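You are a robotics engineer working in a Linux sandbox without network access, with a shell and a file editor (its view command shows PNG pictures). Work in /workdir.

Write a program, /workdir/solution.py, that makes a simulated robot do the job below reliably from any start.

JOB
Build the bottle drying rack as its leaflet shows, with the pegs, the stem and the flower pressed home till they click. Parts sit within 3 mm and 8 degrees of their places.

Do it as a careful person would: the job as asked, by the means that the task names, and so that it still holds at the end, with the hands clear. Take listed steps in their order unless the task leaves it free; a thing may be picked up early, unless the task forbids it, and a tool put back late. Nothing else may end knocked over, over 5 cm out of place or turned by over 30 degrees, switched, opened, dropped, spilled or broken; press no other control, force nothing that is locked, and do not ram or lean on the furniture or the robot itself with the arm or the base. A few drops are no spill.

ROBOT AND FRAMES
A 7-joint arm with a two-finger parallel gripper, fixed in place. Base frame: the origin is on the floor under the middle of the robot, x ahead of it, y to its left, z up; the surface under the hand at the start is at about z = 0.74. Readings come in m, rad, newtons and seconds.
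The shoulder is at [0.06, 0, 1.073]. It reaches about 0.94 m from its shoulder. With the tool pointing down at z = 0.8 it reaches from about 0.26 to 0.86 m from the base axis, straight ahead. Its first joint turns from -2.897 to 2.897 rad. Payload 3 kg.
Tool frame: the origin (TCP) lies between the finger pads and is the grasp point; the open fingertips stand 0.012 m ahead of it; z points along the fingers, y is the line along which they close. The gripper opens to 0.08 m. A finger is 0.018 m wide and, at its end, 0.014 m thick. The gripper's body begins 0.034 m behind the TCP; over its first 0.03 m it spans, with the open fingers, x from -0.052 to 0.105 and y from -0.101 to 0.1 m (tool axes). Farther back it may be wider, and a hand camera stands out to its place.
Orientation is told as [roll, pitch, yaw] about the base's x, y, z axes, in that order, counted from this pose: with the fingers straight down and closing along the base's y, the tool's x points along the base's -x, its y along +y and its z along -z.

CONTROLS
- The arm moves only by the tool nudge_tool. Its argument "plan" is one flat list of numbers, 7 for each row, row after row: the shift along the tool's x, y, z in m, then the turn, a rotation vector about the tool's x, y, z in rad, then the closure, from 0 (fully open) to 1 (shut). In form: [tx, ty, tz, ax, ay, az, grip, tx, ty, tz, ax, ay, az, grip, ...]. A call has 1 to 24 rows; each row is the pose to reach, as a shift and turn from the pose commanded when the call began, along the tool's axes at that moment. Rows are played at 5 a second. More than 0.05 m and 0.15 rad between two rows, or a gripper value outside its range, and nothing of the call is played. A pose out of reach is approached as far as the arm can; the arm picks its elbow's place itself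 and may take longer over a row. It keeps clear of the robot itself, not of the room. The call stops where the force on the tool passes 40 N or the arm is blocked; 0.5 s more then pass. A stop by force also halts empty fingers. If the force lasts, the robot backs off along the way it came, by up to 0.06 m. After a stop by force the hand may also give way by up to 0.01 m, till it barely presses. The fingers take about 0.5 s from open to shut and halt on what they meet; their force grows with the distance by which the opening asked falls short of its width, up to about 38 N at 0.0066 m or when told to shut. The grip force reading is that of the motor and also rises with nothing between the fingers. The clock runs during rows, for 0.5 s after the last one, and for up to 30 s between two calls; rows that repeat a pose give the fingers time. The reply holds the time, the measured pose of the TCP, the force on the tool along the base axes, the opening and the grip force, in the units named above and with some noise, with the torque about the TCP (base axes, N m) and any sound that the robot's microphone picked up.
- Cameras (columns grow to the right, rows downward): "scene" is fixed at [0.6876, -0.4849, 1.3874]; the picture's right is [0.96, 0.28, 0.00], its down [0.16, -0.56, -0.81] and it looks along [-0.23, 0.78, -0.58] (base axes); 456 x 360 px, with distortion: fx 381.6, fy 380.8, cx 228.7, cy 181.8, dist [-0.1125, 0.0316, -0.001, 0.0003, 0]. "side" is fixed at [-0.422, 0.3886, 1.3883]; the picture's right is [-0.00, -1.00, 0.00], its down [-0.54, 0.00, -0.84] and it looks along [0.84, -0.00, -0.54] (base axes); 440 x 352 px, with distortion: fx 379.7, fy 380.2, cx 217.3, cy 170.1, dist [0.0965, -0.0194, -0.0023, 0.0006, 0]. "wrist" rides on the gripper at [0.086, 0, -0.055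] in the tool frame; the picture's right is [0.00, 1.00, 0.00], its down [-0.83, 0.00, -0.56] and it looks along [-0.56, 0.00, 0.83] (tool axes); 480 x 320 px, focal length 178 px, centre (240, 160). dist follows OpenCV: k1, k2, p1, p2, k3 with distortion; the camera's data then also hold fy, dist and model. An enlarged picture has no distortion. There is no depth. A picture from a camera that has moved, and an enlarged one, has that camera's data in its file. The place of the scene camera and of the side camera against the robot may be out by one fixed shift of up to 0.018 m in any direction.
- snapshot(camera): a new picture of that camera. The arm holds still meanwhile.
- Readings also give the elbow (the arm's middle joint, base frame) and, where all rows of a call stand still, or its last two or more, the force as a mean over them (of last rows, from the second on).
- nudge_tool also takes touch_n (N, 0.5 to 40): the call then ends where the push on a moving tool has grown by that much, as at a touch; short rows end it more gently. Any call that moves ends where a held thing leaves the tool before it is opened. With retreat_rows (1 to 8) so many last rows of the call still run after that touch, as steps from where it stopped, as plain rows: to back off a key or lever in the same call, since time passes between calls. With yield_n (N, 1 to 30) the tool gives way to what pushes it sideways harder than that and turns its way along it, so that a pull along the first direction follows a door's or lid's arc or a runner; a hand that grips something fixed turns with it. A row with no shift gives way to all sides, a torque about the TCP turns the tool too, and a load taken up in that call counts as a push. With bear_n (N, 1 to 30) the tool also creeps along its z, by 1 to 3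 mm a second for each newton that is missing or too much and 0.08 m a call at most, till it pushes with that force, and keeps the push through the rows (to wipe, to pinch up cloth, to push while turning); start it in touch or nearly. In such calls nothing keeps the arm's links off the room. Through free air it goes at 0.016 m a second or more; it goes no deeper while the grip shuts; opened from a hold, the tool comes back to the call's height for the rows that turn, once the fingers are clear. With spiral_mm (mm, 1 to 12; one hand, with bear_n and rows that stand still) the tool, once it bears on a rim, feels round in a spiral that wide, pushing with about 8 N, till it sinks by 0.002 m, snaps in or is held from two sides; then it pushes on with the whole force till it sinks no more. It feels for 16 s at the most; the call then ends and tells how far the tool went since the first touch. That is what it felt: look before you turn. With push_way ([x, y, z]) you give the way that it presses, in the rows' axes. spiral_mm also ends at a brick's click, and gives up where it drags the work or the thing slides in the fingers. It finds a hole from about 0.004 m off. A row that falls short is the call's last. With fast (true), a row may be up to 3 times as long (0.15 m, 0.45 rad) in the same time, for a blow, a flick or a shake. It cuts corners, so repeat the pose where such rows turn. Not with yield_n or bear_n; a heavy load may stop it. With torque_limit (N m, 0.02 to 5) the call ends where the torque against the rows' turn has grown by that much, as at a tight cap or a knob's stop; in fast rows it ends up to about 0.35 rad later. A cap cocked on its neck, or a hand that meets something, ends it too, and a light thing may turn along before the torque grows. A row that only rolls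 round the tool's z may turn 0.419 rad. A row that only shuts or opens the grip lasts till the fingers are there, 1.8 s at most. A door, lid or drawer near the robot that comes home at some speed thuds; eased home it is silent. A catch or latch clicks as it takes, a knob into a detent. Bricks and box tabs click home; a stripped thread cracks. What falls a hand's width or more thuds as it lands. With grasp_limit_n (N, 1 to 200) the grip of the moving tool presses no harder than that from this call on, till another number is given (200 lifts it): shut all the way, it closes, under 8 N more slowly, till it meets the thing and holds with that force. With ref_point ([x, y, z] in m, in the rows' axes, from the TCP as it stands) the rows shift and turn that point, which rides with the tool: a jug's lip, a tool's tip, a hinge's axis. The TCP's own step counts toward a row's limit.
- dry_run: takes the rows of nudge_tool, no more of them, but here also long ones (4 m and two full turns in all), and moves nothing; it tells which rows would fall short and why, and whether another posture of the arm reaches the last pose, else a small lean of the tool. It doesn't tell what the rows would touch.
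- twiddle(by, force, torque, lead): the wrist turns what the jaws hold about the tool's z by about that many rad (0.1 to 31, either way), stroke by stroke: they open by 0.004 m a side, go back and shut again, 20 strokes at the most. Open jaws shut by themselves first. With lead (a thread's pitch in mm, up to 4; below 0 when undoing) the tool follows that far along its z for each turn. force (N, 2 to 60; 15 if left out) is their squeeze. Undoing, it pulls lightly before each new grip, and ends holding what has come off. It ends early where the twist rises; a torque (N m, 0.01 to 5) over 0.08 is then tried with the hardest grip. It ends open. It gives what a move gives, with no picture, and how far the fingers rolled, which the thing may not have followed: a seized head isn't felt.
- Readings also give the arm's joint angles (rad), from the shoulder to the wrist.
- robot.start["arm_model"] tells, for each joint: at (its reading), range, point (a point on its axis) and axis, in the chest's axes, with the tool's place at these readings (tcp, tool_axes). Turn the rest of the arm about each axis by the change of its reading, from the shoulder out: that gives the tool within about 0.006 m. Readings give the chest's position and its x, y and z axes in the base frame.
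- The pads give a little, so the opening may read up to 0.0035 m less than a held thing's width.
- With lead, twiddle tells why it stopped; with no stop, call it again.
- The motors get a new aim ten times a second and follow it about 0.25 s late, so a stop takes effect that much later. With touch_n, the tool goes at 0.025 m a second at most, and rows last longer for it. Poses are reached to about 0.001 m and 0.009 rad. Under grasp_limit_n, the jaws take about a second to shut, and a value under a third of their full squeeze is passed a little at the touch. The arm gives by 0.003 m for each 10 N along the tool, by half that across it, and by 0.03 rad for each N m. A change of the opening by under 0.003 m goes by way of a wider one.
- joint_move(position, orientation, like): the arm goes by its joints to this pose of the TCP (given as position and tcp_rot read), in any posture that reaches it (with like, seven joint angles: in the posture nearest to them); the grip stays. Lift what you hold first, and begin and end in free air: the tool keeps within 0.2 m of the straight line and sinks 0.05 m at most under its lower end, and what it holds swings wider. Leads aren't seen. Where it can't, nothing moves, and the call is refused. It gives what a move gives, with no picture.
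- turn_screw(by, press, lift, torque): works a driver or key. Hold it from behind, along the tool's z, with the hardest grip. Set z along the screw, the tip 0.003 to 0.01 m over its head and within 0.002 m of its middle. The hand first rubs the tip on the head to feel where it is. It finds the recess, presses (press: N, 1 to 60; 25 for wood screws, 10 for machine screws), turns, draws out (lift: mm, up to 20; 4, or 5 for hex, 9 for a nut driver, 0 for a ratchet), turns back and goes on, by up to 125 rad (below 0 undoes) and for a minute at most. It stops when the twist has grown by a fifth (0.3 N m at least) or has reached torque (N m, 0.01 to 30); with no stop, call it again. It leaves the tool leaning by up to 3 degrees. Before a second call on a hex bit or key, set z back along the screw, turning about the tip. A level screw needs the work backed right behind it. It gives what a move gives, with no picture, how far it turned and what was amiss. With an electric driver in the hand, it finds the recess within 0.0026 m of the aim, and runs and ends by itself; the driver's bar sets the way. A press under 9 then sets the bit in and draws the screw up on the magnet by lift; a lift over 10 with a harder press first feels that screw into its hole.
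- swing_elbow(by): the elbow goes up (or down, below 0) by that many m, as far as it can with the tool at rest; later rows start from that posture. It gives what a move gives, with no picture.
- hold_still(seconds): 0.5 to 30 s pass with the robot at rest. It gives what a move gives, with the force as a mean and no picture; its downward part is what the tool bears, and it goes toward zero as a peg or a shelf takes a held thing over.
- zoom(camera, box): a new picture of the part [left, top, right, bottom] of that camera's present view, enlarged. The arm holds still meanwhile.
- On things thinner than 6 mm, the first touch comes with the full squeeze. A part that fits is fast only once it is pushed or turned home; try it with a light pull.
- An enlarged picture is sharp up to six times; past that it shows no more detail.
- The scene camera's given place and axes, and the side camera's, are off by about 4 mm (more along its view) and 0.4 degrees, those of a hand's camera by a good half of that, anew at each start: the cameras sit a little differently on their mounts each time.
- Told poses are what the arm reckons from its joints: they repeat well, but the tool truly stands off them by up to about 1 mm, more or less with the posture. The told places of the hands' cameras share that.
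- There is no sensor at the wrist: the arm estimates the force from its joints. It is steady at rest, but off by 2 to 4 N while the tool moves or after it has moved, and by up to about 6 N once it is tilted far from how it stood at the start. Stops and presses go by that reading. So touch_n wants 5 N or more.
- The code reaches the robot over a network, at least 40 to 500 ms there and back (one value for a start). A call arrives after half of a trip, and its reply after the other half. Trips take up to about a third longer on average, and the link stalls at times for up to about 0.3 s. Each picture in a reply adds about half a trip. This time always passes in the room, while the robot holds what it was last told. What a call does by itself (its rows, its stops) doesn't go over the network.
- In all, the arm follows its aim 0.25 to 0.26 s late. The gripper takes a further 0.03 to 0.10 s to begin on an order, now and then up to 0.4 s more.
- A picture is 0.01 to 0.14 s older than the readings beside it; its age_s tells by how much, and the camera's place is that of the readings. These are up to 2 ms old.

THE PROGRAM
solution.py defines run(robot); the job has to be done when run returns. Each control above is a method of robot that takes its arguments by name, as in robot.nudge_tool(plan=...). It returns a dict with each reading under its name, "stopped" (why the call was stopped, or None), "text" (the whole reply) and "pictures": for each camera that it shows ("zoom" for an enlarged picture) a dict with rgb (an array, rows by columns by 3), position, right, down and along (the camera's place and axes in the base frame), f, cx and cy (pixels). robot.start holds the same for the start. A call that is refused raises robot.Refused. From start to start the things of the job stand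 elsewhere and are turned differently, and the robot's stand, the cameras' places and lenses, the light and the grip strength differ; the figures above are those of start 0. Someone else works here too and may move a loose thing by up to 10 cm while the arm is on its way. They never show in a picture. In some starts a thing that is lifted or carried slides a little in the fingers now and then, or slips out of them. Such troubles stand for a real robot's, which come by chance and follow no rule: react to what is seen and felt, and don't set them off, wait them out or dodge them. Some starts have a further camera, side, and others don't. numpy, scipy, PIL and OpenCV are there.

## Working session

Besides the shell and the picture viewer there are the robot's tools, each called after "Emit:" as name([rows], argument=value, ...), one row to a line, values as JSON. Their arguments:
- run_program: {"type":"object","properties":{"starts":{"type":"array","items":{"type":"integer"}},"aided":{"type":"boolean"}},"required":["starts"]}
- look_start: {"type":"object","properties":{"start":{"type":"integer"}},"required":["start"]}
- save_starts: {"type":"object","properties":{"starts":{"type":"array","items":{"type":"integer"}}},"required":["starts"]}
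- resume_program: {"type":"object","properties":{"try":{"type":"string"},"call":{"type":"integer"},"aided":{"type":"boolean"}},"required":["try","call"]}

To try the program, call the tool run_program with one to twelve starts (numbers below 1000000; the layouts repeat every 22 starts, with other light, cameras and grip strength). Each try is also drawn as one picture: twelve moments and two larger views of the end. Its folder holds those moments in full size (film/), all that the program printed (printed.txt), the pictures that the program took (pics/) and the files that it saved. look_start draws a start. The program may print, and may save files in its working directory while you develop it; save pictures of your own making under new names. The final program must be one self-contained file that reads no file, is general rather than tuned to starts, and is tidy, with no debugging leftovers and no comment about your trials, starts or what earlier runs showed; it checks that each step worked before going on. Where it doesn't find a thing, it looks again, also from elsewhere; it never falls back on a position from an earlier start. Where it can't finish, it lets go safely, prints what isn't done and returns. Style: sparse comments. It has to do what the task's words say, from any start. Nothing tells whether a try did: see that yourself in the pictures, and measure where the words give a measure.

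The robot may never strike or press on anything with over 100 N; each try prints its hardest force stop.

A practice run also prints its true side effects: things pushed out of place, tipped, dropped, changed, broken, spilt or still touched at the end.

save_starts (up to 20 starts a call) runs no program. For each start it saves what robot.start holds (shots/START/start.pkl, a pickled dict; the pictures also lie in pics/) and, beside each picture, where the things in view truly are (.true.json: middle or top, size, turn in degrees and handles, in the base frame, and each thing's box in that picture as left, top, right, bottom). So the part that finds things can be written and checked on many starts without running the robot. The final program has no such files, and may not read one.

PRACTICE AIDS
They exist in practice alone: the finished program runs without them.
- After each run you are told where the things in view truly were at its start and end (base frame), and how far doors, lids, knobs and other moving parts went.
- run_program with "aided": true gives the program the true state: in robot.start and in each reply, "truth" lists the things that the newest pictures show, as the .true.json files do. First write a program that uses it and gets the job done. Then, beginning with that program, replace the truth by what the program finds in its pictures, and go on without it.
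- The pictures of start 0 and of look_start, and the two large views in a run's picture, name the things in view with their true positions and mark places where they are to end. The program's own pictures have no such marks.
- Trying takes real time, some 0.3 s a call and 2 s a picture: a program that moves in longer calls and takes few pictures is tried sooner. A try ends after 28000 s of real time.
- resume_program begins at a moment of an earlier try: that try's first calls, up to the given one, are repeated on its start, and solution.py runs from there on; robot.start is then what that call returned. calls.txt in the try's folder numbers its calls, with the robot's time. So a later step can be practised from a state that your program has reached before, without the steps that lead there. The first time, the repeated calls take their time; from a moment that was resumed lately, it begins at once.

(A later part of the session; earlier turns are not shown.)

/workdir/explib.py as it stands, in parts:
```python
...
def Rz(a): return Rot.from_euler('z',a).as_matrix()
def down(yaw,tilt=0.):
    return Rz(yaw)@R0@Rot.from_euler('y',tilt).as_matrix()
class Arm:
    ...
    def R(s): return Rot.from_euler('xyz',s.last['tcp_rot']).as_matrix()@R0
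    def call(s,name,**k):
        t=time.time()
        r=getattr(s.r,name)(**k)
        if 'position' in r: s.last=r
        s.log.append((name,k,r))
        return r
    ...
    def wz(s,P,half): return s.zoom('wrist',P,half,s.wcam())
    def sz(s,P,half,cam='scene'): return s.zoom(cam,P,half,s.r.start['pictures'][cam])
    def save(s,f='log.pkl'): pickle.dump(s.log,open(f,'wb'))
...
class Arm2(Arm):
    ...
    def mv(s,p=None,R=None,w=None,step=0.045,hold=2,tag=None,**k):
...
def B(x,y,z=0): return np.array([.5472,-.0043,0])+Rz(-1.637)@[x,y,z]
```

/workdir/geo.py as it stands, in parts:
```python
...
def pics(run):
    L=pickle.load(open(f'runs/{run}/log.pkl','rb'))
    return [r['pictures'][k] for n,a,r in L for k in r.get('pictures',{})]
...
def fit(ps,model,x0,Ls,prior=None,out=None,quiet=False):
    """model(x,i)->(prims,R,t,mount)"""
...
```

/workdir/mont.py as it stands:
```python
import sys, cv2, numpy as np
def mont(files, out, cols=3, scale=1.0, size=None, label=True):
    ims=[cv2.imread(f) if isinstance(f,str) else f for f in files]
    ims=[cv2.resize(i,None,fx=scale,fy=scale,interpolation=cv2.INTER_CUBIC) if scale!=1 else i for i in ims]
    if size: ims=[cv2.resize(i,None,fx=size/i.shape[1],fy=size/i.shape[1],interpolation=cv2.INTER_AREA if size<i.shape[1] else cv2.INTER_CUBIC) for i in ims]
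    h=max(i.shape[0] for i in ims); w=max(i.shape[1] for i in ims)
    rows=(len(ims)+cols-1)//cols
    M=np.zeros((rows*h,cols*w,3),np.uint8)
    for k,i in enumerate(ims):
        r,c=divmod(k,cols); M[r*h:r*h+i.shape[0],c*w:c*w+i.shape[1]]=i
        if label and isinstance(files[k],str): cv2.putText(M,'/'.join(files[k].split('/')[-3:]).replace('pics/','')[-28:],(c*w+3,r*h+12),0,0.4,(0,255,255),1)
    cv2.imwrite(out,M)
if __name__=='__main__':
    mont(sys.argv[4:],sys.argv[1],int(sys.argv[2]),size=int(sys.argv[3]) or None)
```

```bash
cd /workdir; head -16 runs/009_start1/printed.txt | cut -c1-190; python3 mont.py v/a.png 4 0 runs/009_start1/pics/*zoom.png
```

```text
at hoop [0.4151, 0.2511, 0.8157] [0.0, -0.001, -0.038] [0.9, 0.5, 2.0] 0.03 0.0 None {}
shut [0.4151, 0.2511, 0.8157] [0.0, -0.001, -0.04] [0.9, 0.4, 1.9] 0.0067 38.9 None {}
up [0.4144, 0.2513, 0.8855] [0.0, -0.001, -0.038] [-0.7, -0.7, 1.0] 0.0067 38.9 None {}
hover [0.4999, 0.0148, 0.8501] [0.0, 0.0, -0.068] [0.2, 0.3, 0.4] 0.0067 38.3 None {}
down [0.5, 0.0151, 0.847] [0.0, 0.002, -0.068] [-0.4, -0.1, 0.8] 0.0067 38.7 None {}
down [0.5001, 0.015, 0.8445] [-0.002, 0.002, -0.068] [0.2, -0.7, 1.6] 0.0067 38.7 None {}
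down [0.5005, 0.0146, 0.8439] [-0.002, 0.002, -0.068] [-0.3, -1.6, 6.2] 0.0067 38.9 None {}
down [0.5, 0.0153, 0.838] [-0.002, 0.0, -0.066] [1.5, -1.9, 0.8] 0.0067 38.9 None {}
down [0.5001, 0.0155, 0.8354] [-0.002, 0.002, -0.066] [0.2, -1.6, 1.6] 0.0067 39.3 None {}
down [0.4999, 0.0151, 0.8323] [-0.002, 0.001, -0.068] [0.3, -1.7, 1.6] 0.0067 39.2 None {}
down [0.5001, 0.015, 0.8307] [-0.002, 0.0, -0.066] [-0.6, -1.4, 3.7] 0.0067 39.0 None {}
down [0.5002, 0.0151, 0.8306] [-0.002, 0.0, -0.068] [-3.1, -1.3, 10.2] 0.0067 38.7 None {}
open [0.5001, 0.015, 0.8308] [-0.002, 0.002, -0.068] [0.1, -1.1, -0.2] 0.0177 0.0 None {}
at peg [0.4179, -0.2535, 0.8102] [-0.002, 0.0, -1.571] [-0.2, -1.3, 1.8] 0.0348 0.1 None {}
shut [0.4179, -0.2534, 0.8103] [-0.002, 0.0, -1.571] [0.1, -1.1, 1.8] 0.0116 39.0 None {}
pull [0.4184, -0.254, 0.8141] [-0.002, 0.0, -1.571] [0.5, -1.5, 0.6] 0.0116 39.5 None {}
```

View /workdir/v/a.png

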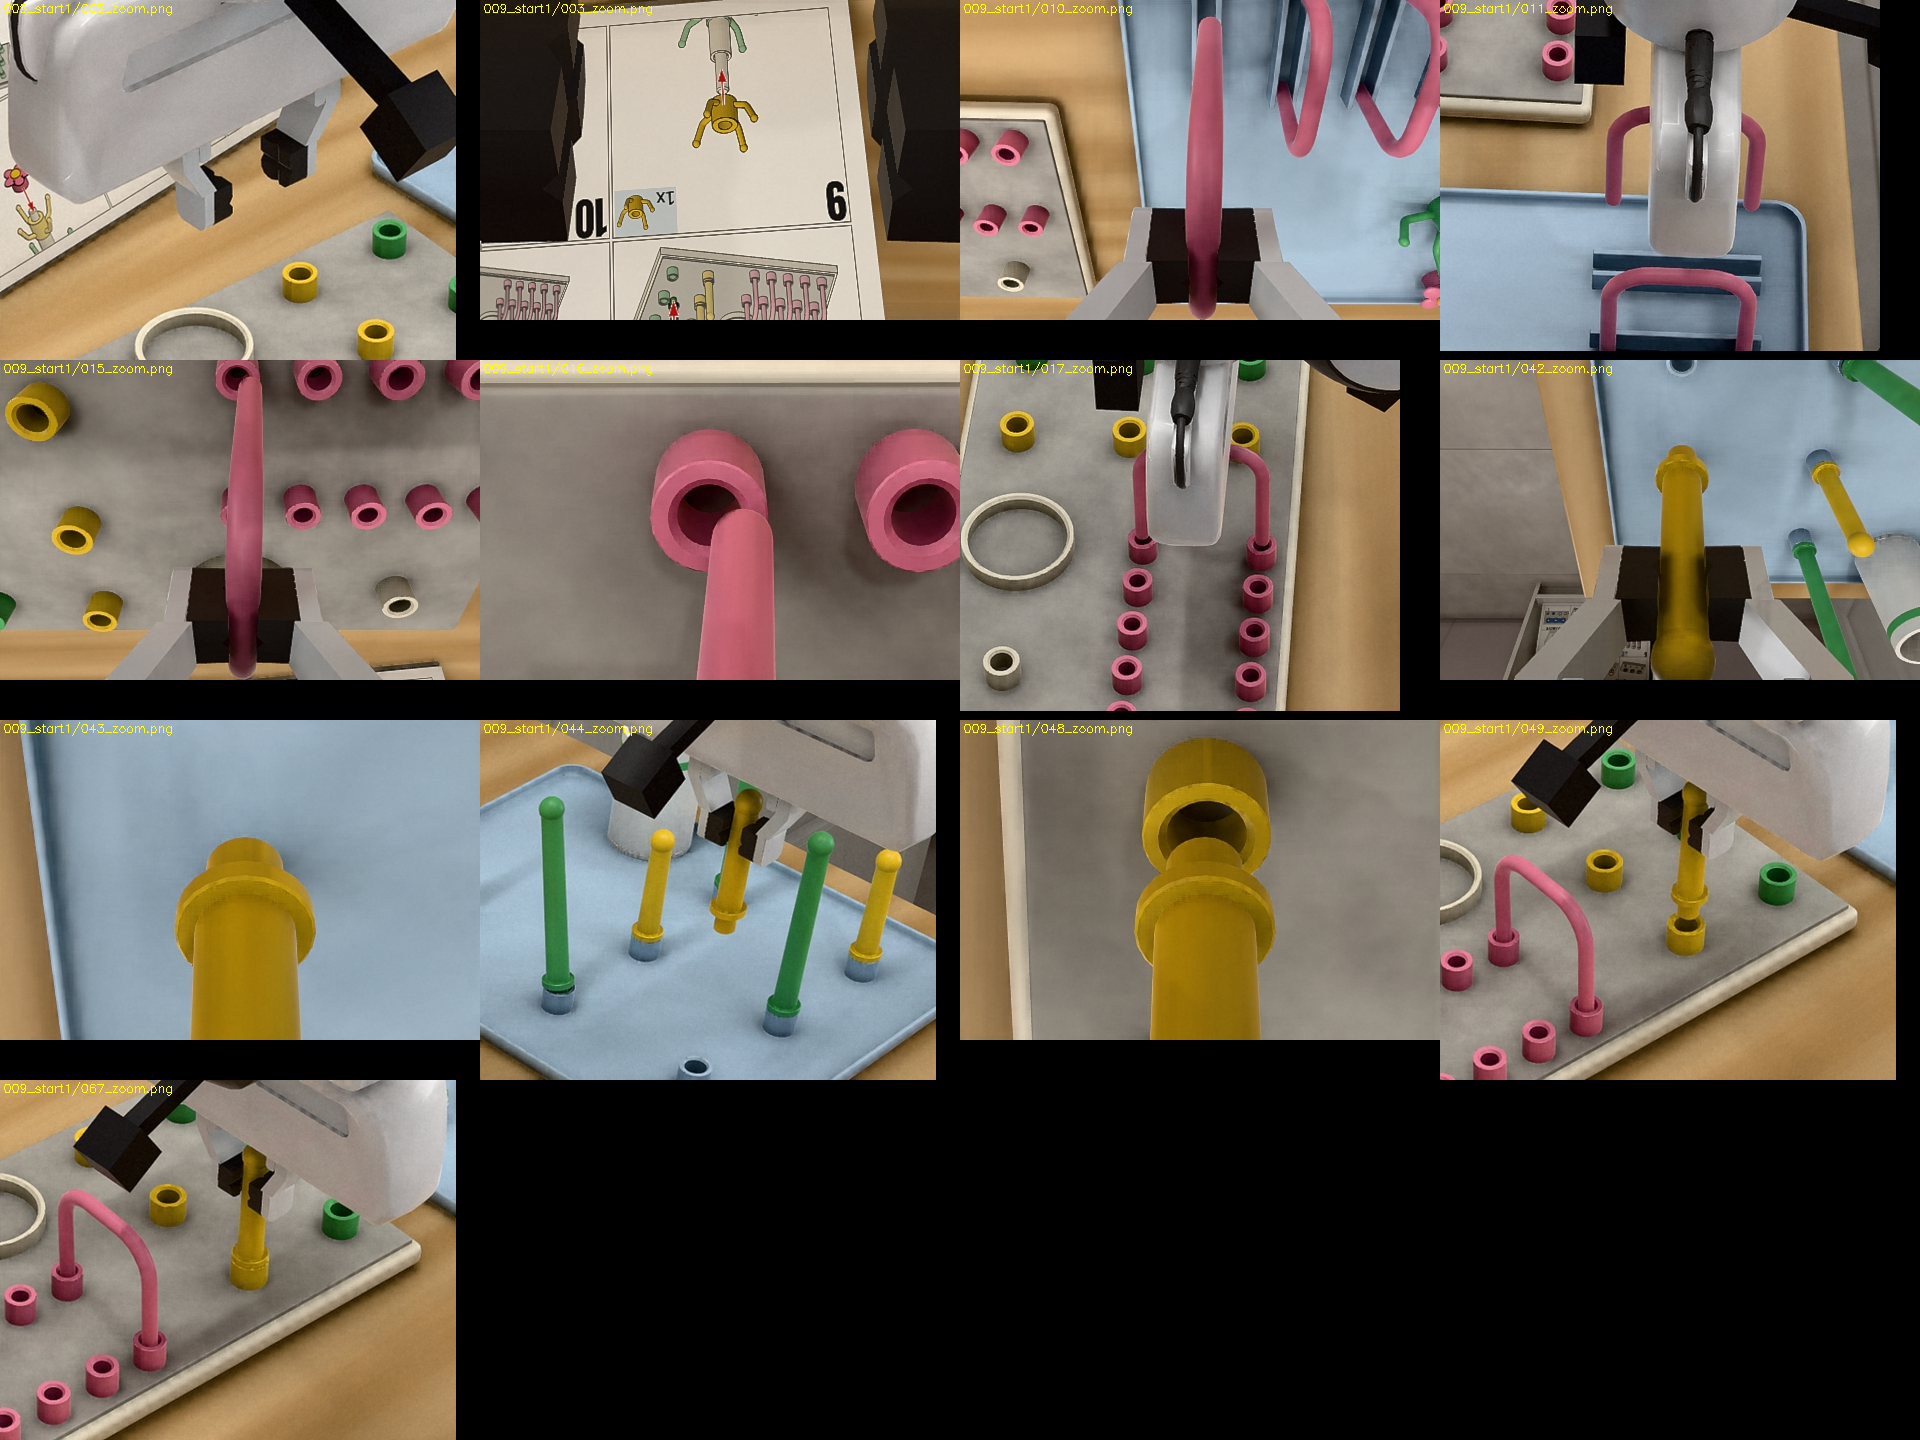

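```bash
cd /workdir; cat explib.py > solution.py; cat >> solution.py <<'E'
def run(robot):
    a=Arm2(robot)
    def push(n,lim,d=.002):
        for i in range(n):
            r=a.mv(a.cp-Z*d,tag='down')
            if r['ft_force'][2]>lim: break
    a.mv([0.5,-0.2,1.05],down(0),w=.035)
    S=np.array([.6272,-.2614,0])
    for yaw in (0,-60,-120):
        a.mv(S+Z*1.0-Rz(np.radians(yaw))@[.02,0,0],down(np.radians(yaw))); a.wz(S+Z*.86,110); a.wz(S+Z*.935,42); 
    a.mv(S+Z*1.0,down(0)); a.mv(S+Z*.922,step=.02); a.mv(w=0,hold=0,tag='shut')
    a.mv(S+Z*1.0,step=.02); a.wz(a.p-Z*.06,130); a.wz(a.p-Z*.14,42); a.sz(a.p-Z*.13,38,'side')
    T=B(-.1073,.0513)
    a.mv([.6,-.1,1.06]);a.mv(T+Z*1.0); a.mv(T+Z*(.773+.176+.005),tag='hover'); a.wz(T+Z*.79,42)
    push(14,20)
    a.mv(w=.03,hold=0); a.mv(T+Z*1.0,step=.02); a.wz(T+Z*.87,110); a.wz(T+Z*.95,42); a.sz(T+Z*.9,50)
    # wide ring
    P=np.array([.5605,.4308,0]); a.mv(P+Z*1.0,down(2.3114-np.pi),w=.036); a.mv(P+Z*.82); a.mv(P+Z*.770,step=.015,tag='at'); a.mv(w=0,hold=0,tag='shut')
    a.mv(P+Z*1.0); a.wz(a.p-Z*.01,110); a.wz(a.p-Z*.01,50)
    a.mv(T+Z*1.02,down(-1.637+np.pi/2)); a.mv(T+Z*.99,tag='hover'); a.wz(a.p-Z*.02,60); a.sz(T+Z*.96,38)
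    a.save()
E
```

```text
(no output)
```

Emit:
run_program(starts=[1], aided=true)

```text
start 1: the program ran to its end; ended at 78 s after 50 calls; force stops 0; side effects: dr low is still touched; picture: runs/010_start1/film.png
truly, at the start (base frame, m): drying rack base middle [0.547, -0.004, 0.756], turned -94.0 degrees; plate hoop middle [0.422, 0.431, 0.782], turned -92.0 degrees; plate hoop middle [0.42, 0.387, 0.782], turned -92.0 degrees; plate hoop middle [0.418, 0.342, 0.782], turned -92.0 degrees; plate hoop middle [0.416, 0.297, 0.782], turned -92.0 degrees; plate hoop middle [0.414, 0.252, 0.782], turned -92.0 degrees; wide branch ring middle [0.561, 0.429, 0.761], turned 132.0 degrees; narrow branch ring middle [0.591, 0.234, 0.761], turned -90.0 degrees; spacer sleeve middle [0.738, 0.349, 0.76], turned 16.0 degrees; spoon pot middle [0.598, -0.438, 0.784], turned -104.0 degrees; short bottle peg middle [0.418, -0.255, 0.788], turned -90.0 degrees; short bottle peg middle [0.418, -0.415, 0.788], turned -90.0 degrees; short bottle peg middle [0.518, -0.335, 0.788], turned -90.0 degrees; tall bottle peg middle [0.418, -0.335, 0.811], turned -90.0 degrees; tall bottle peg middle [0.518, -0.255, 0.811], turned -90.0 degrees; tall bottle peg middle [0.518, -0.415, 0.811], turned -90.0 degrees
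truly, at the end (base frame, m): drying rack base middle [0.547, -0.004, 0.756], turned -94.0 degrees; plate hoop middle [0.422, 0.431, 0.782], turned -92.0 degrees; plate hoop middle [0.42, 0.387, 0.782], turned -92.0 degrees; plate hoop middle [0.418, 0.342, 0.782], turned -92.0 degrees; plate hoop middle [0.416, 0.297, 0.782], turned -92.0 degrees; plate hoop middle [0.414, 0.252, 0.782], turned -92.0 degrees; wide branch ring middle [0.606, 0.099, 0.981], turned 176.0 degrees; narrow branch ring middle [0.591, 0.234, 0.761], turned -90.0 degrees; spacer sleeve middle [0.738, 0.349, 0.76], turned 16.0 degrees; spoon pot middle [0.6, -0.431, 0.784], turned -102.0 degrees; short bottle peg middle [0.417, -0.251, 0.788], turned -89.0 degrees; short bottle peg middle [0.42, -0.411, 0.788], turned -89.0 degrees; short bottle peg middle [0.519, -0.329, 0.788], turned -89.0 degrees; tall bottle peg middle [0.419, -0.331, 0.811], turned -89.0 degrees; tall bottle peg middle [0.517, -0.249, 0.811], turned -89.0 degrees; tall bottle peg middle [0.52, -0.409, 0.811], turned -89.0 degrees
shut [0.6273, -0.262, 0.9231] [-0.009, -0.002, -0.003] [-1.5, -1.5, 1.5] 0.0112 38.6 None {}
hover [0.6057, 0.0992, 0.954] [-0.002, -0.002, -0.003] [-0.1, -1.1, 0.0] 0.0112 38.9 None {}
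down [0.6057, 0.0993, 0.9517] [-0.002, -0.002, -0.003] [0.0, -1.8, 0.9] 0.0112 38.5 None {}
down [0.6057, 0.0993, 0.9497] [-0.002, -0.002, -0.003] [0.2, -1.7, 0.8] 0.0112 39.0 None {}
down [0.6059, 0.0993, 0.9484] [-0.002, -0.002, -0.003] [0.3, -0.8, 1.0] 0.0112 39.1 None {}
down [0.6057, 0.0993, 0.9458] [-0.003, 0.0, -0.003] [-0.1, -0.6, 1.1] 0.0112 38.7 None {}
down [0.6056, 0.0992, 0.9445] [-0.002, 0.0, -0.003] [0.3, -0.5, 1.5] 0.0112 38.6 None {}
down [0.6056, 0.0991, 0.9421] [-0.002, -0.002, -0.003] [0.6, -0.7, 1.8] 0.0112 39.2 None {}
down [0.6056, 0.0992, 0.94] [-0.003, 0.0, -0.003] [0.1, -1.8, 0.1] 0.0112 39.0 None {}
down [0.6057, 0.099, 0.939] [-0.002, -0.002, -0.003] [-0.1, -1.3, 3.3] 0.0112 39.0 None {}
down [0.6051, 0.0981, 0.9382] [0.0, -0.004, -0.003] [-3.7, -3.6, 6.4] 0.0112 39.3 None {'heard': 'snap'}
down [0.6052, 0.0981, 0.9382] [0.0, -0.004, -0.005] [-4.4, -3.7, 10.3] 0.0112 39.3 None {}
down [0.6053, 0.0981, 0.9382] [0.0, -0.004, -0.005] [-5.9, -4.0, 14.4] 0.0112 39.4 None {}
down [0.6055, 0.0982, 0.9382] [0.0, -0.005, -0.005] [-7.8, -4.4, 18.3] 0.0112 38.9 None {}
down [0.6056, 0.0983, 0.9381] [0.0, -0.007, -0.005] [-8.3, -6.2, 21.9] 0.0112 39.1 None {}
at [0.5608, 0.4301, 0.7697] [0.0, -0.002, -0.834] [-0.5, -1.3, 2.7] 0.0363 0.0 None {}
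shut [0.5608, 0.4301, 0.7697] [0.0, -0.002, -0.834] [-0.5, -1.4, 2.4] 0.0234 39.1 None {}
hover [0.6056, 0.099, 0.99] [0.0, -0.005, -0.065] [-0.6, -0.8, 2.0] 0.0234 39.1 None {}
```

```bash
cd /workdir; python3 mont.py v/a.png 5 384 runs/010_start1/pics/*zoom.png; python3 - <<'E'
import pickle
L=pickle.load(open('runs/010_start1/log.pkl','rb'))
for n,a,r in L[:22]:
    t=[x['centre'] for x in r.get('truth',{}).get('things',[]) if 'pot' in x['name']] if isinstance(r.get('truth'),dict) else [x['centre'] for x in r.get('truth',[]) if 'pot' in x['name']]
    print(n,r.get('t'),r.get('position'),r.get('tcp_rot'),r.get('ft_force'),t)
E
```

```text
nudge_tool 1.7 [0.4998, -0.2002, 1.0503] [0.0, -0.002, -0.002] [-0.6, 1.3, 1.1] [[0.598, -0.438, 0.784]]
nudge_tool 3.8 [0.6073, -0.2614, 1.0001] [0.0, -0.002, 0.0] [-0.2, -1.0, -0.3] [[0.598, -0.438, 0.784]]
zoom None None None None [[0.598, -0.438, 0.784]]
zoom None None None None [[0.598, -0.438, 0.784]]
nudge_tool 8.1 [0.6171, -0.2445, 1.0007] [0.002, -0.003, -1.046] [0.6, -0.3, 0.8] [[0.598, -0.438, 0.784]]
zoom None None None None [[0.598, -0.438, 0.784]]
zoom None None None None [[0.598, -0.438, 0.784]]
nudge_tool 12.3 [0.6373, -0.2441, 1.0002] [0.003, -0.002, -2.091] [-2.3, -0.2, 0.4] [[0.598, -0.438, 0.784]]
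zoom None None None None [[0.598, -0.438, 0.784]]
zoom None None None None [[0.598, -0.438, 0.784]]
nudge_tool 18.0 [0.6267, -0.2613, 1.0003] [-0.002, -0.002, -0.002] [0.8, 0.4, 1.9] [[0.598, -0.438, 0.784]]
nudge_tool 20.1 [0.6274, -0.2616, 0.9227] [-0.002, -0.002, -0.004] [-1.8, -0.2, 1.6] [[0.598, -0.438, 0.784]]
nudge_tool 21.4 [0.6273, -0.262, 0.9231] [-0.009, -0.002, -0.003] [-1.5, -1.5, 1.5] [[0.6, -0.432, 0.784]]
nudge_tool 23.6 [0.6266, -0.2617, 1.0006] [-0.002, -0.002, -0.003] [-0.6, -1.0, -1.0] [[0.6, -0.431, 0.784]]
zoom None None None None [[0.6, -0.431, 0.784]]
zoom None None None None [[0.6, -0.431, 0.784]]
zoom None None None None [[0.6, -0.431, 0.784]]
nudge_tool 27.7 [0.5996, -0.0996, 1.0602] [-0.002, -0.002, -0.003] [-0.2, -0.8, 1.0] [[0.6, -0.431, 0.784]]
nudge_tool 30.1 [0.6058, 0.0996, 1.0] [-0.002, -0.002, -0.003] [-0.5, -0.8, 0.2] [[0.6, -0.431, 0.784]]
nudge_tool 31.9 [0.6057, 0.0992, 0.954] [-0.002, -0.002, -0.003] [-0.1, -1.1, 0.0] [[0.6, -0.431, 0.784]]
zoom None None None None [[0.6, -0.431, 0.784]]
nudge_tool 34.1 [0.6057, 0.0993, 0.9517] [-0.002, -0.002, -0.003] [0.0, -1.8, 0.9] [[0.6, -0.431, 0.784]]
```

View /workdir/v/a.png

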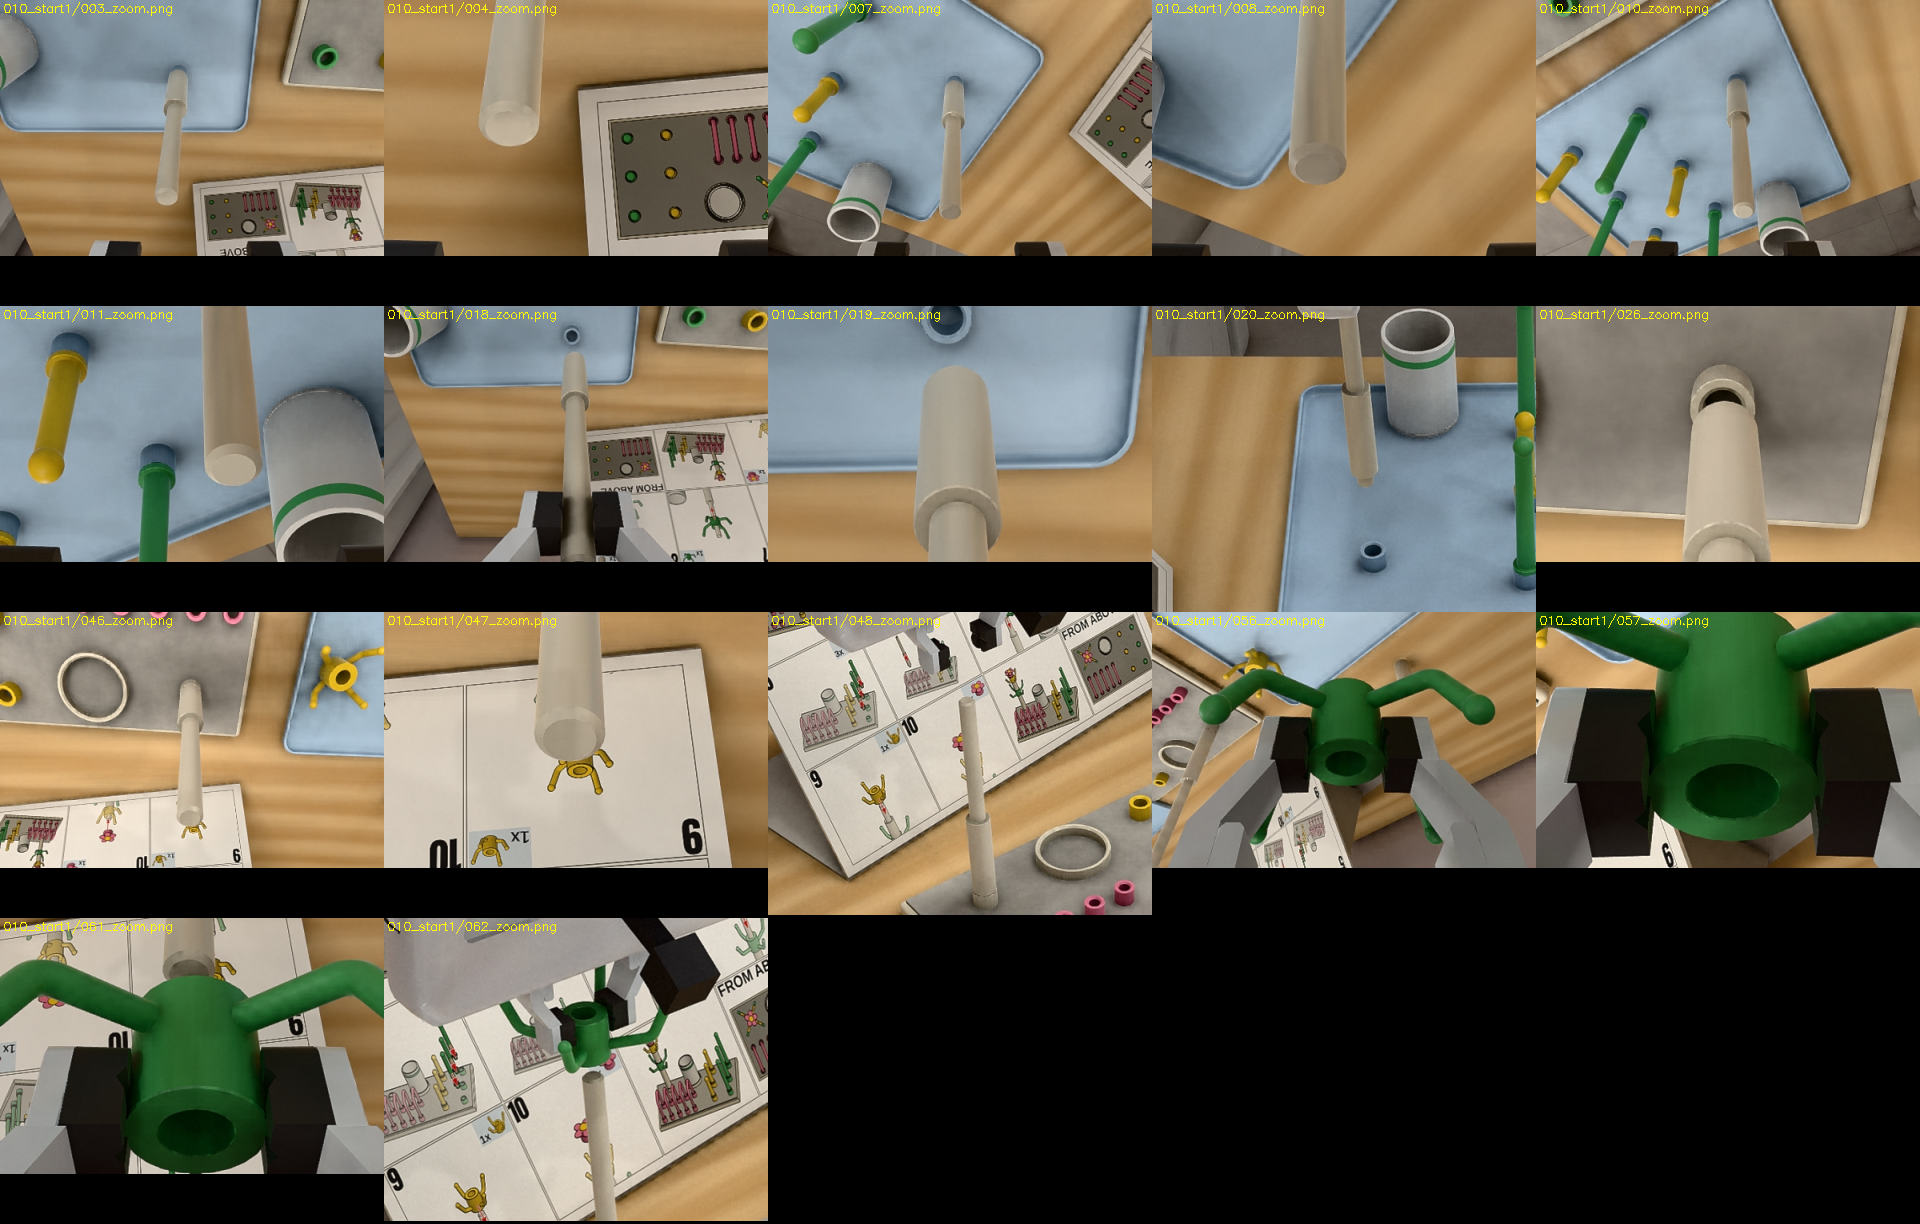

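```bash
cd /workdir; cat > f5.py <<'E'
from geo import *
ps=pics('010_start1'); xb=np.load('x_base.npy'); m=xb[3:9]+np.r_[np.array([0,-.562,.827])*.003,0,0,0]
Z=np.array([0,0,1.]); I=np.eye(3)
def stem(x,i):
    z0,z1,z2,r1,r2,r3,c=x[5:]
    return [('cyl',Z*z0,Z*z1,r1,30),('rim',Z*z0,r1),('rim',Z*z1,r1),('cyl',Z*z1,Z*z2,r2,60),('rim',Z*z2,r2),('rim',Z*(z2+c),r3)],Rot.from_rotvec([x[3],x[4],0]).as_matrix(),x[:3],m
x=fit(ps[:6],stem,np.r_[.6275,-.263,.746,0.03,0,.012,.092,.190,.0087,.0057,.004,.002],[10,8,6,4,3,2],np.r_[.01,.01,.0001,.1,.1,[.01]*7],out='v/r4.png',quiet=True); print(x)
x=fit(ps[10:13],stem,np.r_[.606,.099,.761,0.0,0,x[5:]],[10,8,6,4,3,2],np.r_[.01,.01,.0001,.001,.001,[.01]*7],out='v/r5.png',quiet=True); print(x)
from mont import mont
mont([f'v/r{i}.png' for i in(4,)],'v/a.png',1,size=1500)
E
python3 f5.py; tail -3 runs/010_start1/calls.txt
cat explib.py > solution.py; cat >> solution.py <<'E'
def run(robot):
    st=robot.start
    if 'position' not in st: st=robot.start=robot.hold_still(seconds=.5)
    a=Arm2(robot); a.grip=1
    def push(n,lim,d=.002):
        for i in range(n):
            r=a.mv(a.cp-Z*d,tag='down')
            if r['ft_force'][2]>lim: break
    T=B(-.1073,.0513); Y=-1.637+np.pi/2
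    a.mv(T+Z*.984,down(Y)); push(6,6,.003); a.mv(T+Z*.925,step=.01,touch_n=6,tag='low')
    a.mv(w=.034,hold=0,tag='open'); a.mv(T+Z*1.0,step=.02)
    a.call('snapshot',camera='wrist'); a.call('zoom',camera='scene',box=[150,90,250,190])
    P=np.array([.7371,.3517,0]); a.mv(P+Z*1.0,down(0),w=.036); a.mv(P+Z*.82); a.mv(P+Z*.776,step=.015,tag='at'); a.mv(w=0,hold=0,tag='shut')
    a.mv(P+Z*1.02); a.call('zoom',camera='wrist',box=[150,140,330,260])
    a.mv(T+Z*1.02,down(Y)); a.mv(T+Z*.995); push(6,6,.003); a.mv(T+Z*.905,step=.01,touch_n=6,tag='low')
    a.mv(w=.034,hold=0,tag='open'); a.mv(T+Z*1.0,step=.02)
    P=np.array([.5908,.2362,0]); a.mv(P+Z*1.0,down(0),w=.036); a.mv(P+Z*.82); a.mv(P+Z*.770,step=.015,tag='at'); a.mv(w=0,hold=0,tag='shut')
    a.mv(P+Z*1.0)
    a.mv(T+Z*1.02,down(Y)); a.mv(T+Z*.984); push(6,6,.003); a.mv(T+Z*.925,step=.01,touch_n=6,tag='low')
    a.mv(w=.034,hold=0,tag='open'); a.mv(T+Z*1.0,step=.02); a.call('zoom',camera='scene',box=[150,90,250,190])
    P=np.array([.6554,.453,0]); a.mv(P+Z*1.0,down(1.7371-np.pi/2),w=.06); a.mv(P+Z*.82); a.mv(P+Z*.764,step=.015,tag='at'); a.mv(w=0,hold=0,tag='shut')
    a.mv(P+Z*1.0);a.call('zoom',camera='wrist',box=[150,160,330,280])
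    a.mv(T+Z*1.02,down(Y)); a.mv(T+Z*.985); a.call('zoom',camera='wrist',box=[150,160,330,280]); a.call('zoom',camera='scene',box=[160,90,236,150])
    a.save()
E
```

```text
[ 0.6282 -0.2735  0.746   0.0004 -0.0015 -0.0017  0.0843  0.1884  0.0094  0.0061  0.006   0.    ]
[ 0.6102  0.0994  0.761   0.0009  0.013  -0.004   0.0719  0.1799  0.0101  0.0065  0.0065 -0.    ]
48 76.6 s nudge_tool
49 77.1 s zoom
50 77.8 s zoom
```

Emit:
resume_program(try="010_start1", call=48, aided=true)

```text
start 1: the program ran to its end; ended at 169 s after 53 calls; force stops 0; side effects: dr flower is still touched; picture: runs/011_start1/film.png
truly, at the start (base frame, m): drying rack base middle [0.547, -0.004, 0.756], turned -94.0 degrees; plate hoop middle [0.422, 0.431, 0.782], turned -92.0 degrees; plate hoop middle [0.42, 0.387, 0.782], turned -92.0 degrees; plate hoop middle [0.418, 0.342, 0.782], turned -92.0 degrees; plate hoop middle [0.416, 0.297, 0.782], turned -92.0 degrees; plate hoop middle [0.414, 0.252, 0.782], turned -92.0 degrees; wide branch ring middle [0.561, 0.429, 0.761], turned 132.0 degrees; narrow branch ring middle [0.591, 0.234, 0.761], turned -90.0 degrees; spacer sleeve middle [0.738, 0.349, 0.76], turned 16.0 degrees; spoon pot middle [0.598, -0.438, 0.784], turned -104.0 degrees; short bottle peg middle [0.418, -0.255, 0.788], turned -90.0 degrees; short bottle peg middle [0.418, -0.415, 0.788], turned -90.0 degrees; short bottle peg middle [0.518, -0.335, 0.788], turned -90.0 degrees; tall bottle peg middle [0.418, -0.335, 0.811], turned -90.0 degrees; tall bottle peg middle [0.518, -0.255, 0.811], turned -90.0 degrees; tall bottle peg middle [0.518, -0.415, 0.811], turned -90.0 degrees
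truly, at the end (base frame, m): drying rack base middle [0.547, -0.004, 0.756], turned -94.0 degrees; plate hoop middle [0.422, 0.431, 0.782], turned -92.0 degrees; plate hoop middle [0.42, 0.387, 0.782], turned -92.0 degrees; plate hoop middle [0.418, 0.342, 0.782], turned -92.0 degrees; plate hoop middle [0.416, 0.297, 0.782], turned -92.0 degrees; plate hoop middle [0.414, 0.252, 0.782], turned -92.0 degrees; wide branch ring middle [0.606, 0.097, 0.862], turned 177.0 degrees; narrow branch ring middle [0.606, 0.098, 0.928], turned -96.0 degrees; spacer sleeve middle [0.606, 0.097, 0.891], turned 7.0 degrees; spoon pot middle [0.6, -0.431, 0.784], turned -102.0 degrees; short bottle peg middle [0.417, -0.251, 0.788], turned -89.0 degrees; short bottle peg middle [0.42, -0.411, 0.788], turned -89.0 degrees; short bottle peg middle [0.519, -0.329, 0.788], turned -89.0 degrees; tall bottle peg middle [0.419, -0.331, 0.811], turned -89.0 degrees; tall bottle peg middle [0.517, -0.249, 0.811], turned -89.0 degrees; tall bottle peg middle [0.52, -0.409, 0.811], turned -89.0 degrees
.1, -4.6, 2.8] 0.0234 39.0 None {}
low [0.6051, 0.0989, 0.9257] [-0.003, 0.007, -0.065] [-2.7, -6.2, 2.1] 0.0234 39.3 None {}
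open [0.605, 0.0988, 0.9255] [-0.002, 0.007, -0.063] [-1.6, -1.8, 0.6] 0.0344 0.1 None {}
at [0.7364, 0.3515, 0.7756] [-0.004, 0.005, -0.005] [-1.2, 0.5, -0.3] 0.0363 0.0 None {}
shut [0.7365, 0.3516, 0.7758] [-0.004, 0.005, -0.005] [-1.2, 0.1, -0.2] 0.0201 38.8 None {}
down [0.6057, 0.0995, 0.9924] [-0.005, 0.002, -0.068] [-0.5, 0.7, 1.7] 0.0201 39.2 None {}
down [0.6058, 0.0995, 0.9889] [-0.005, 0.002, -0.068] [-0.4, 0.3, 1.0] 0.0201 38.6 None {}
down [0.606, 0.0993, 0.986] [-0.005, 0.002, -0.068] [0.2, 0.2, 0.7] 0.0201 38.7 None {}
down [0.6063, 0.0993, 0.9855] [-0.002, 0.005, -0.068] [-0.8, 0.3, 3.9] 0.0201 39.1 None {}
down [0.6061, 0.0992, 0.9851] [-0.004, 0.004, -0.07] [-1.4, -1.4, 9.1] 0.0201 38.9 None {}
low [0.6062, 0.0989, 0.9842] [-0.004, 0.002, -0.07] [-2.0, -0.4, 0.5] 0.0201 39.0 stopped in row 1: the force on the tool changed by as much as was asked; the commanded pose now lies on the row's line, as far along as the tool got {'stopped in row 1': "the force on the tool changed by as much as was asked; the commanded pose now lies on the row's line, as far along as the tool got"}
open [0.6055, 0.0997, 0.9845] [-0.003, 0.002, -0.068] [-2.1, -0.8, -0.2] 0.0342 0.0 None {}
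at [0.5899, 0.2375, 0.771] [0.002, 0.005, 0.002] [-1.3, -1.1, 0.8] 0.0363 0.0 None {}
shut [0.5899, 0.2375, 0.771] [0.002, 0.007, 0.002] [-1.2, -0.9, 1.1] 0.0241 38.9 None {}
down [0.6049, 0.1002, 0.9812] [0.0, 0.005, -0.068] [-0.5, 0.4, 1.4] 0.0241 39.1 None {}
down [0.6047, 0.1003, 0.978] [0.0, 0.005, -0.068] [-0.8, 0.0, 1.5] 0.0241 39.1 None {}
down [0.6049, 0.1002, 0.9768] [0.0, 0.005, -0.068] [-0.8, -0.8, 3.8] 0.0241 39.1 None {}
down [0.605, 0.0995, 0.976] [-0.002, 0.004, -0.068] [-2.7, -1.6, 9.0] 0.0241 39.1 None {}
low [0.6049, 0.0993, 0.9758] [-0.002, 0.004, -0.07] [-0.4, -1.1, 2.2] 0.0241 38.8 stopped in row 1: the force on the tool changed by as much as was asked; the commanded pose now lies on the row's line, as far along as the tool got {'stopped in row 1': "the force on the tool changed by as much as was asked; the commanded pose now lies on the row's line, as far along as the tool got"}
open [0.605, 0.0997, 0.9755] [0.002, 0.0, -0.063] [-0.7, -0.3, 0.9] 0.034 0.1 None {}
at [0.6532, 0.455, 0.7658] [0.005, -0.005, 0.169] [-0.4, -0.7, 0.7] 0.06 0.0 None {}
shut [0.6532, 0.455, 0.766] [0.005, -0.005, 0.169] [0.0, -1.3, 1.2] 0.039 38.4 None {}
```

```bash
cd /workdir; head -9 runs/011_start1/printed.txt | cut -c1-120; python3 mont.py v/a.png 4 0 $(ls runs/011_start1/pics/*.png | grep -v 000_); tail -5 runs/011_start1/calls.txt
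```

```text
down [0.6057, 0.0991, 0.9813] [-0.002, 0.007, -0.062] [-0.1, -0.1, 1.3] 0.0234 39.1 None {}
down [0.6054, 0.0995, 0.9784] [-0.002, 0.007, -0.064] [-0.9, -1.2, 0.9] 0.0234 38.3 None {}
down [0.6054, 0.0992, 0.9753] [-0.002, 0.007, -0.064] [-1.1, -1.1, 1.1] 0.0234 39.0 None {}
down [0.6057, 0.0989, 0.9743] [-0.003, 0.005, -0.065] [-1.4, -2.2, 4.9] 0.0234 39.1 None {}
down [0.605, 0.0987, 0.9721] [-0.003, 0.007, -0.065] [-0.1, -2.8, 2.7] 0.0234 39.0 None {}
down [0.6055, 0.099, 0.9666] [-0.003, 0.009, -0.065] [-2.1, -4.6, 2.8] 0.0234 39.0 None {}
low [0.6051, 0.0989, 0.9257] [-0.003, 0.007, -0.065] [-2.7, -6.2, 2.1] 0.0234 39.3 None {}
open [0.605, 0.0988, 0.9255] [-0.002, 0.007, -0.063] [-1.6, -1.8, 0.6] 0.0344 0.1 None {}
at [0.7364, 0.3515, 0.7756] [-0.004, 0.005, -0.005] [-1.2, 0.5, -0.3] 0.0363 0.0 None {}
97 162.5 s zoom
98 165.6 s nudge_tool
99 167.2 s nudge_tool
100 167.7 s zoom
101 168.3 s zoom
```

View /workdir/v/a.png

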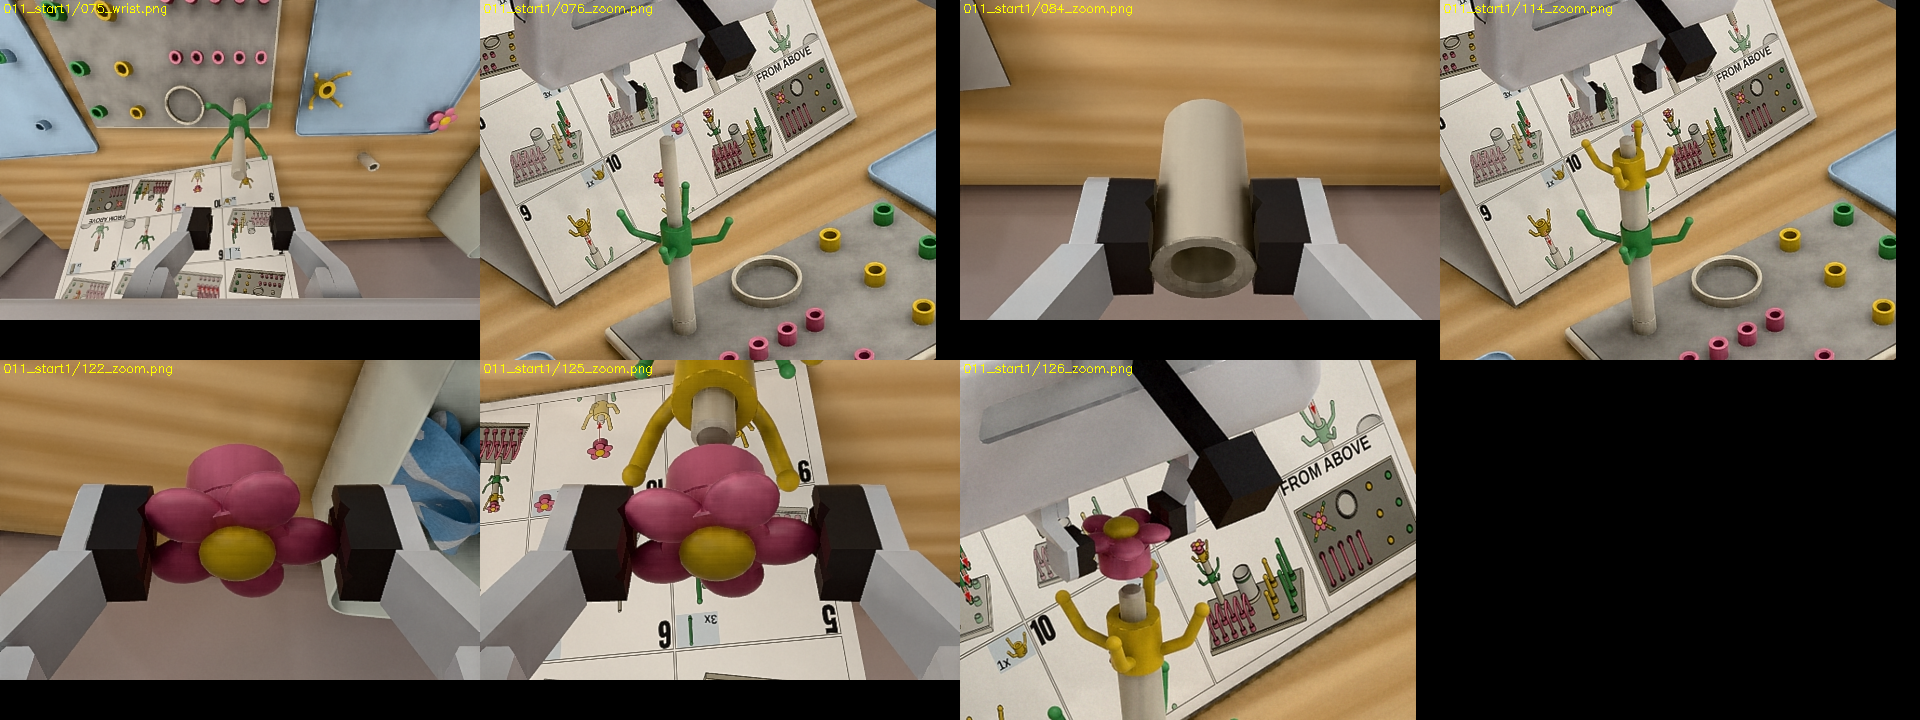

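```bash
cd /workdir; cat explib.py > solution.py; cat >> solution.py <<'E'
def run(robot):
    st=robot.start
    if 'position' not in st: st=robot.start=robot.hold_still(seconds=.5)
    a=Arm2(robot); a.grip=1
    a.wcam=lambda: dict(rgb=np.zeros((320,480,3)),f=177.7,cx=240,cy=160,position=a.p+a.R@[0.086,0,-0.055],right=a.R@[0,1,0],down=a.R@[-.827,0,-.562],along=a.R@[-.562,0,.827])
    def push(n,lim,d=.002):
        for i in range(n):
            r=a.mv(a.cp-Z*d,tag='down')
            if r['ft_force'][2]>lim: break
    T=B(-.1073,.0513)+[0,0.0,0]; Y=-1.637+np.pi/2
    a.mv(T+Z*.976,down(Y)); push(16,22)
    a.call('zoom',camera='scene',box=[160,90,236,150])
    a.mv(w=.055,hold=0,tag='open'); a.mv(T+Z*1.0,step=.02)
    for yaw in (0,70,-70,-130):
        a.mv(T+Z*1.0+Rz(np.radians(yaw))@[.02,0,0],down(np.radians(yaw))); a.wz(T+Z*.95,70)
    a.mv(T+Z*1.0,down(0)); a.mv([.66,-.15,1.0]); a.mv([.70,-.15,.88]); a.wz([.72,-.125,.77],60)
    a.mv([.66,-.15,1.05],w=.08); P=np.array([.6,-.430,0]); a.mv(P+Z*1.05,down(0)); a.mv(P+Z*.93,down(.0)); a.wz(P+Z*.8,70)
    a.mv(P+Z*.93,down(np.pi)@Rz(0.0) if 0 else down(-np.pi*.75)); a.call('snapshot',camera='wrist')
    a.save()
E
```

```text
(no output)
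```

Emit:
resume_program(try="011_start1", call=99, aided=true)

```text
start 1: the program ran to its end; ended at 235 s after 35 calls; force stops 0; side effects: none; picture: runs/012_start1/film.png
truly, at the start (base frame, m): drying rack base middle [0.547, -0.004, 0.756], turned -94.0 degrees; plate hoop middle [0.422, 0.431, 0.782], turned -92.0 degrees; plate hoop middle [0.42, 0.387, 0.782], turned -92.0 degrees; plate hoop middle [0.418, 0.342, 0.782], turned -92.0 degrees; plate hoop middle [0.416, 0.297, 0.782], turned -92.0 degrees; plate hoop middle [0.414, 0.252, 0.782], turned -92.0 degrees; wide branch ring middle [0.561, 0.429, 0.761], turned 132.0 degrees; narrow branch ring middle [0.591, 0.234, 0.761], turned -90.0 degrees; spacer sleeve middle [0.738, 0.349, 0.76], turned 16.0 degrees; spoon pot middle [0.598, -0.438, 0.784], turned -104.0 degrees; short bottle peg middle [0.418, -0.255, 0.788], turned -90.0 degrees; short bottle peg middle [0.418, -0.415, 0.788], turned -90.0 degrees; short bottle peg middle [0.518, -0.335, 0.788], turned -90.0 degrees; tall bottle peg middle [0.418, -0.335, 0.811], turned -90.0 degrees; tall bottle peg middle [0.518, -0.255, 0.811], turned -90.0 degrees; tall bottle peg middle [0.518, -0.415, 0.811], turned -90.0 degrees
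truly, at the end (base frame, m): drying rack base middle [0.548, -0.004, 0.756], turned -94.0 degrees; plate hoop middle [0.422, 0.431, 0.782], turned -92.0 degrees; plate hoop middle [0.42, 0.387, 0.782], turned -92.0 degrees; plate hoop middle [0.418, 0.342, 0.782], turned -92.0 degrees; plate hoop middle [0.416, 0.297, 0.782], turned -92.0 degrees; plate hoop middle [0.414, 0.252, 0.782], turned -92.0 degrees; wide branch ring middle [0.606, 0.097, 0.862], turned 177.0 degrees; narrow branch ring middle [0.606, 0.098, 0.928], turned -96.0 degrees; spacer sleeve middle [0.606, 0.097, 0.891], turned 7.0 degrees; spoon pot middle [0.6, -0.431, 0.784], turned -102.0 degrees; short bottle peg middle [0.417, -0.251, 0.788], turned -89.0 degrees; short bottle peg middle [0.42, -0.411, 0.788], turned -89.0 degrees; short bottle peg middle [0.519, -0.329, 0.788], turned -89.0 degrees; tall bottle peg middle [0.419, -0.331, 0.811], turned -89.0 degrees; tall bottle peg middle [0.517, -0.249, 0.811], turned -89.0 degrees; tall bottle peg middle [0.52, -0.409, 0.811], turned -89.0 degrees
down [0.6057, 0.1, 0.9746] [0.004, -0.002, -0.061] [-1.0, -3.4, 1.7] 0.039 38.7 None {}
down [0.6056, 0.0998, 0.9727] [0.004, -0.002, -0.061] [-1.4, -2.7, 2.5] 0.039 38.6 None {}
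down [0.6054, 0.0999, 0.9708] [0.004, -0.002, -0.061] [-1.4, -2.1, 2.0] 0.039 38.4 None {}
down [0.6053, 0.0999, 0.9703] [0.004, -0.002, -0.061] [-2.5, -2.1, 5.1] 0.039 38.6 None {}
down [0.6054, 0.0998, 0.9692] [0.004, -0.002, -0.061] [-1.9, -1.6, 7.5] 0.039 38.3 None {}
down [0.605, 0.0997, 0.9639] [0.004, -0.002, -0.061] [-2.6, -1.6, 2.5] 0.039 37.6 None {}
down [0.605, 0.0996, 0.9631] [0.004, -0.002, -0.061] [-1.8, -1.2, 2.2] 0.039 38.9 None {}
down [0.6051, 0.0997, 0.9607] [0.004, -0.002, -0.063] [-4.0, -2.9, 3.1] 0.039 38.1 None {'heard': 'snap'}
down [0.605, 0.0996, 0.9607] [0.004, -0.004, -0.061] [-3.6, -2.6, 6.0] 0.039 38.0 None {}
down [0.6049, 0.0995, 0.9607] [0.003, -0.007, -0.061] [-4.9, -2.8, 10.4] 0.039 38.7 None {}
down [0.6052, 0.0996, 0.9607] [0.003, -0.007, -0.061] [-7.1, -3.2, 14.2] 0.039 38.6 None {}
down [0.6052, 0.0996, 0.9607] [0.005, -0.009, -0.061] [-7.5, -3.2, 18.2] 0.039 37.7 None {}
down [0.6054, 0.0997, 0.9607] [0.006, -0.011, -0.063] [-8.5, -3.3, 22.4] 0.039 38.1 None {}
open [0.6046, 0.0995, 0.9606] [0.007, -0.012, -0.063] [-0.6, -2.4, 1.4] 0.0549 0.1 None {}
```

```bash
cd /workdir; python3 mont.py v/a.png 4 0 $(ls runs/012_start1/pics/*.png | grep -v 000_)
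cat > f6.py <<'E'
from geo import *
ps=pics('012_start1'); xb=np.load('x_base.npy'); m=xb[3:9]+np.r_[np.array([0,-.562,.827])*.003,0,0,0]
Z=np.array([0,0,1.]); I=np.eye(3)
def Rz(a): return Rot.from_euler('z',a).as_matrix()
def flower(x,i):
    rp,zp,a,b,c,zc,rc,hc,rh,hh=x[6:]
    pr=[('egg',Z*zc,np.diag([rc,rc,hc])),('cyl',[0,0,0],[0,0,hh],rh,4),('rim',[0,0,0],rh)]
    for k in range(5):
        R=Rz(k*2*np.pi/5); pr.append(('egg',R@[rp,0,zp],R@np.diag([a,b,c])))
    return pr,Rot.from_rotvec([x[4],x[5],0]).as_matrix()@Rz(x[3]),x[:3],m
print('flower',fit(ps[1:5],flower,np.r_[.606,.098,.939,-.065+np.pi/2,0,0,.0133,.0218,.0086,.0074,.0026,.0248,.008,.0038,.0125,.018],[12,8,6,4,3,2],np.r_[.01,.01,.0003,.3,.02,.02,[.003]*10],out='v/r4.png',quiet=True))
E
python3 f6.py
```

```text
flower [0.606  0.0994 0.9394 1.4618 0.0042 0.0019 0.0131 0.0166 0.0089 0.0074 0.0033 0.0196 0.008  0.0037 0.0122 0.018 ]
```

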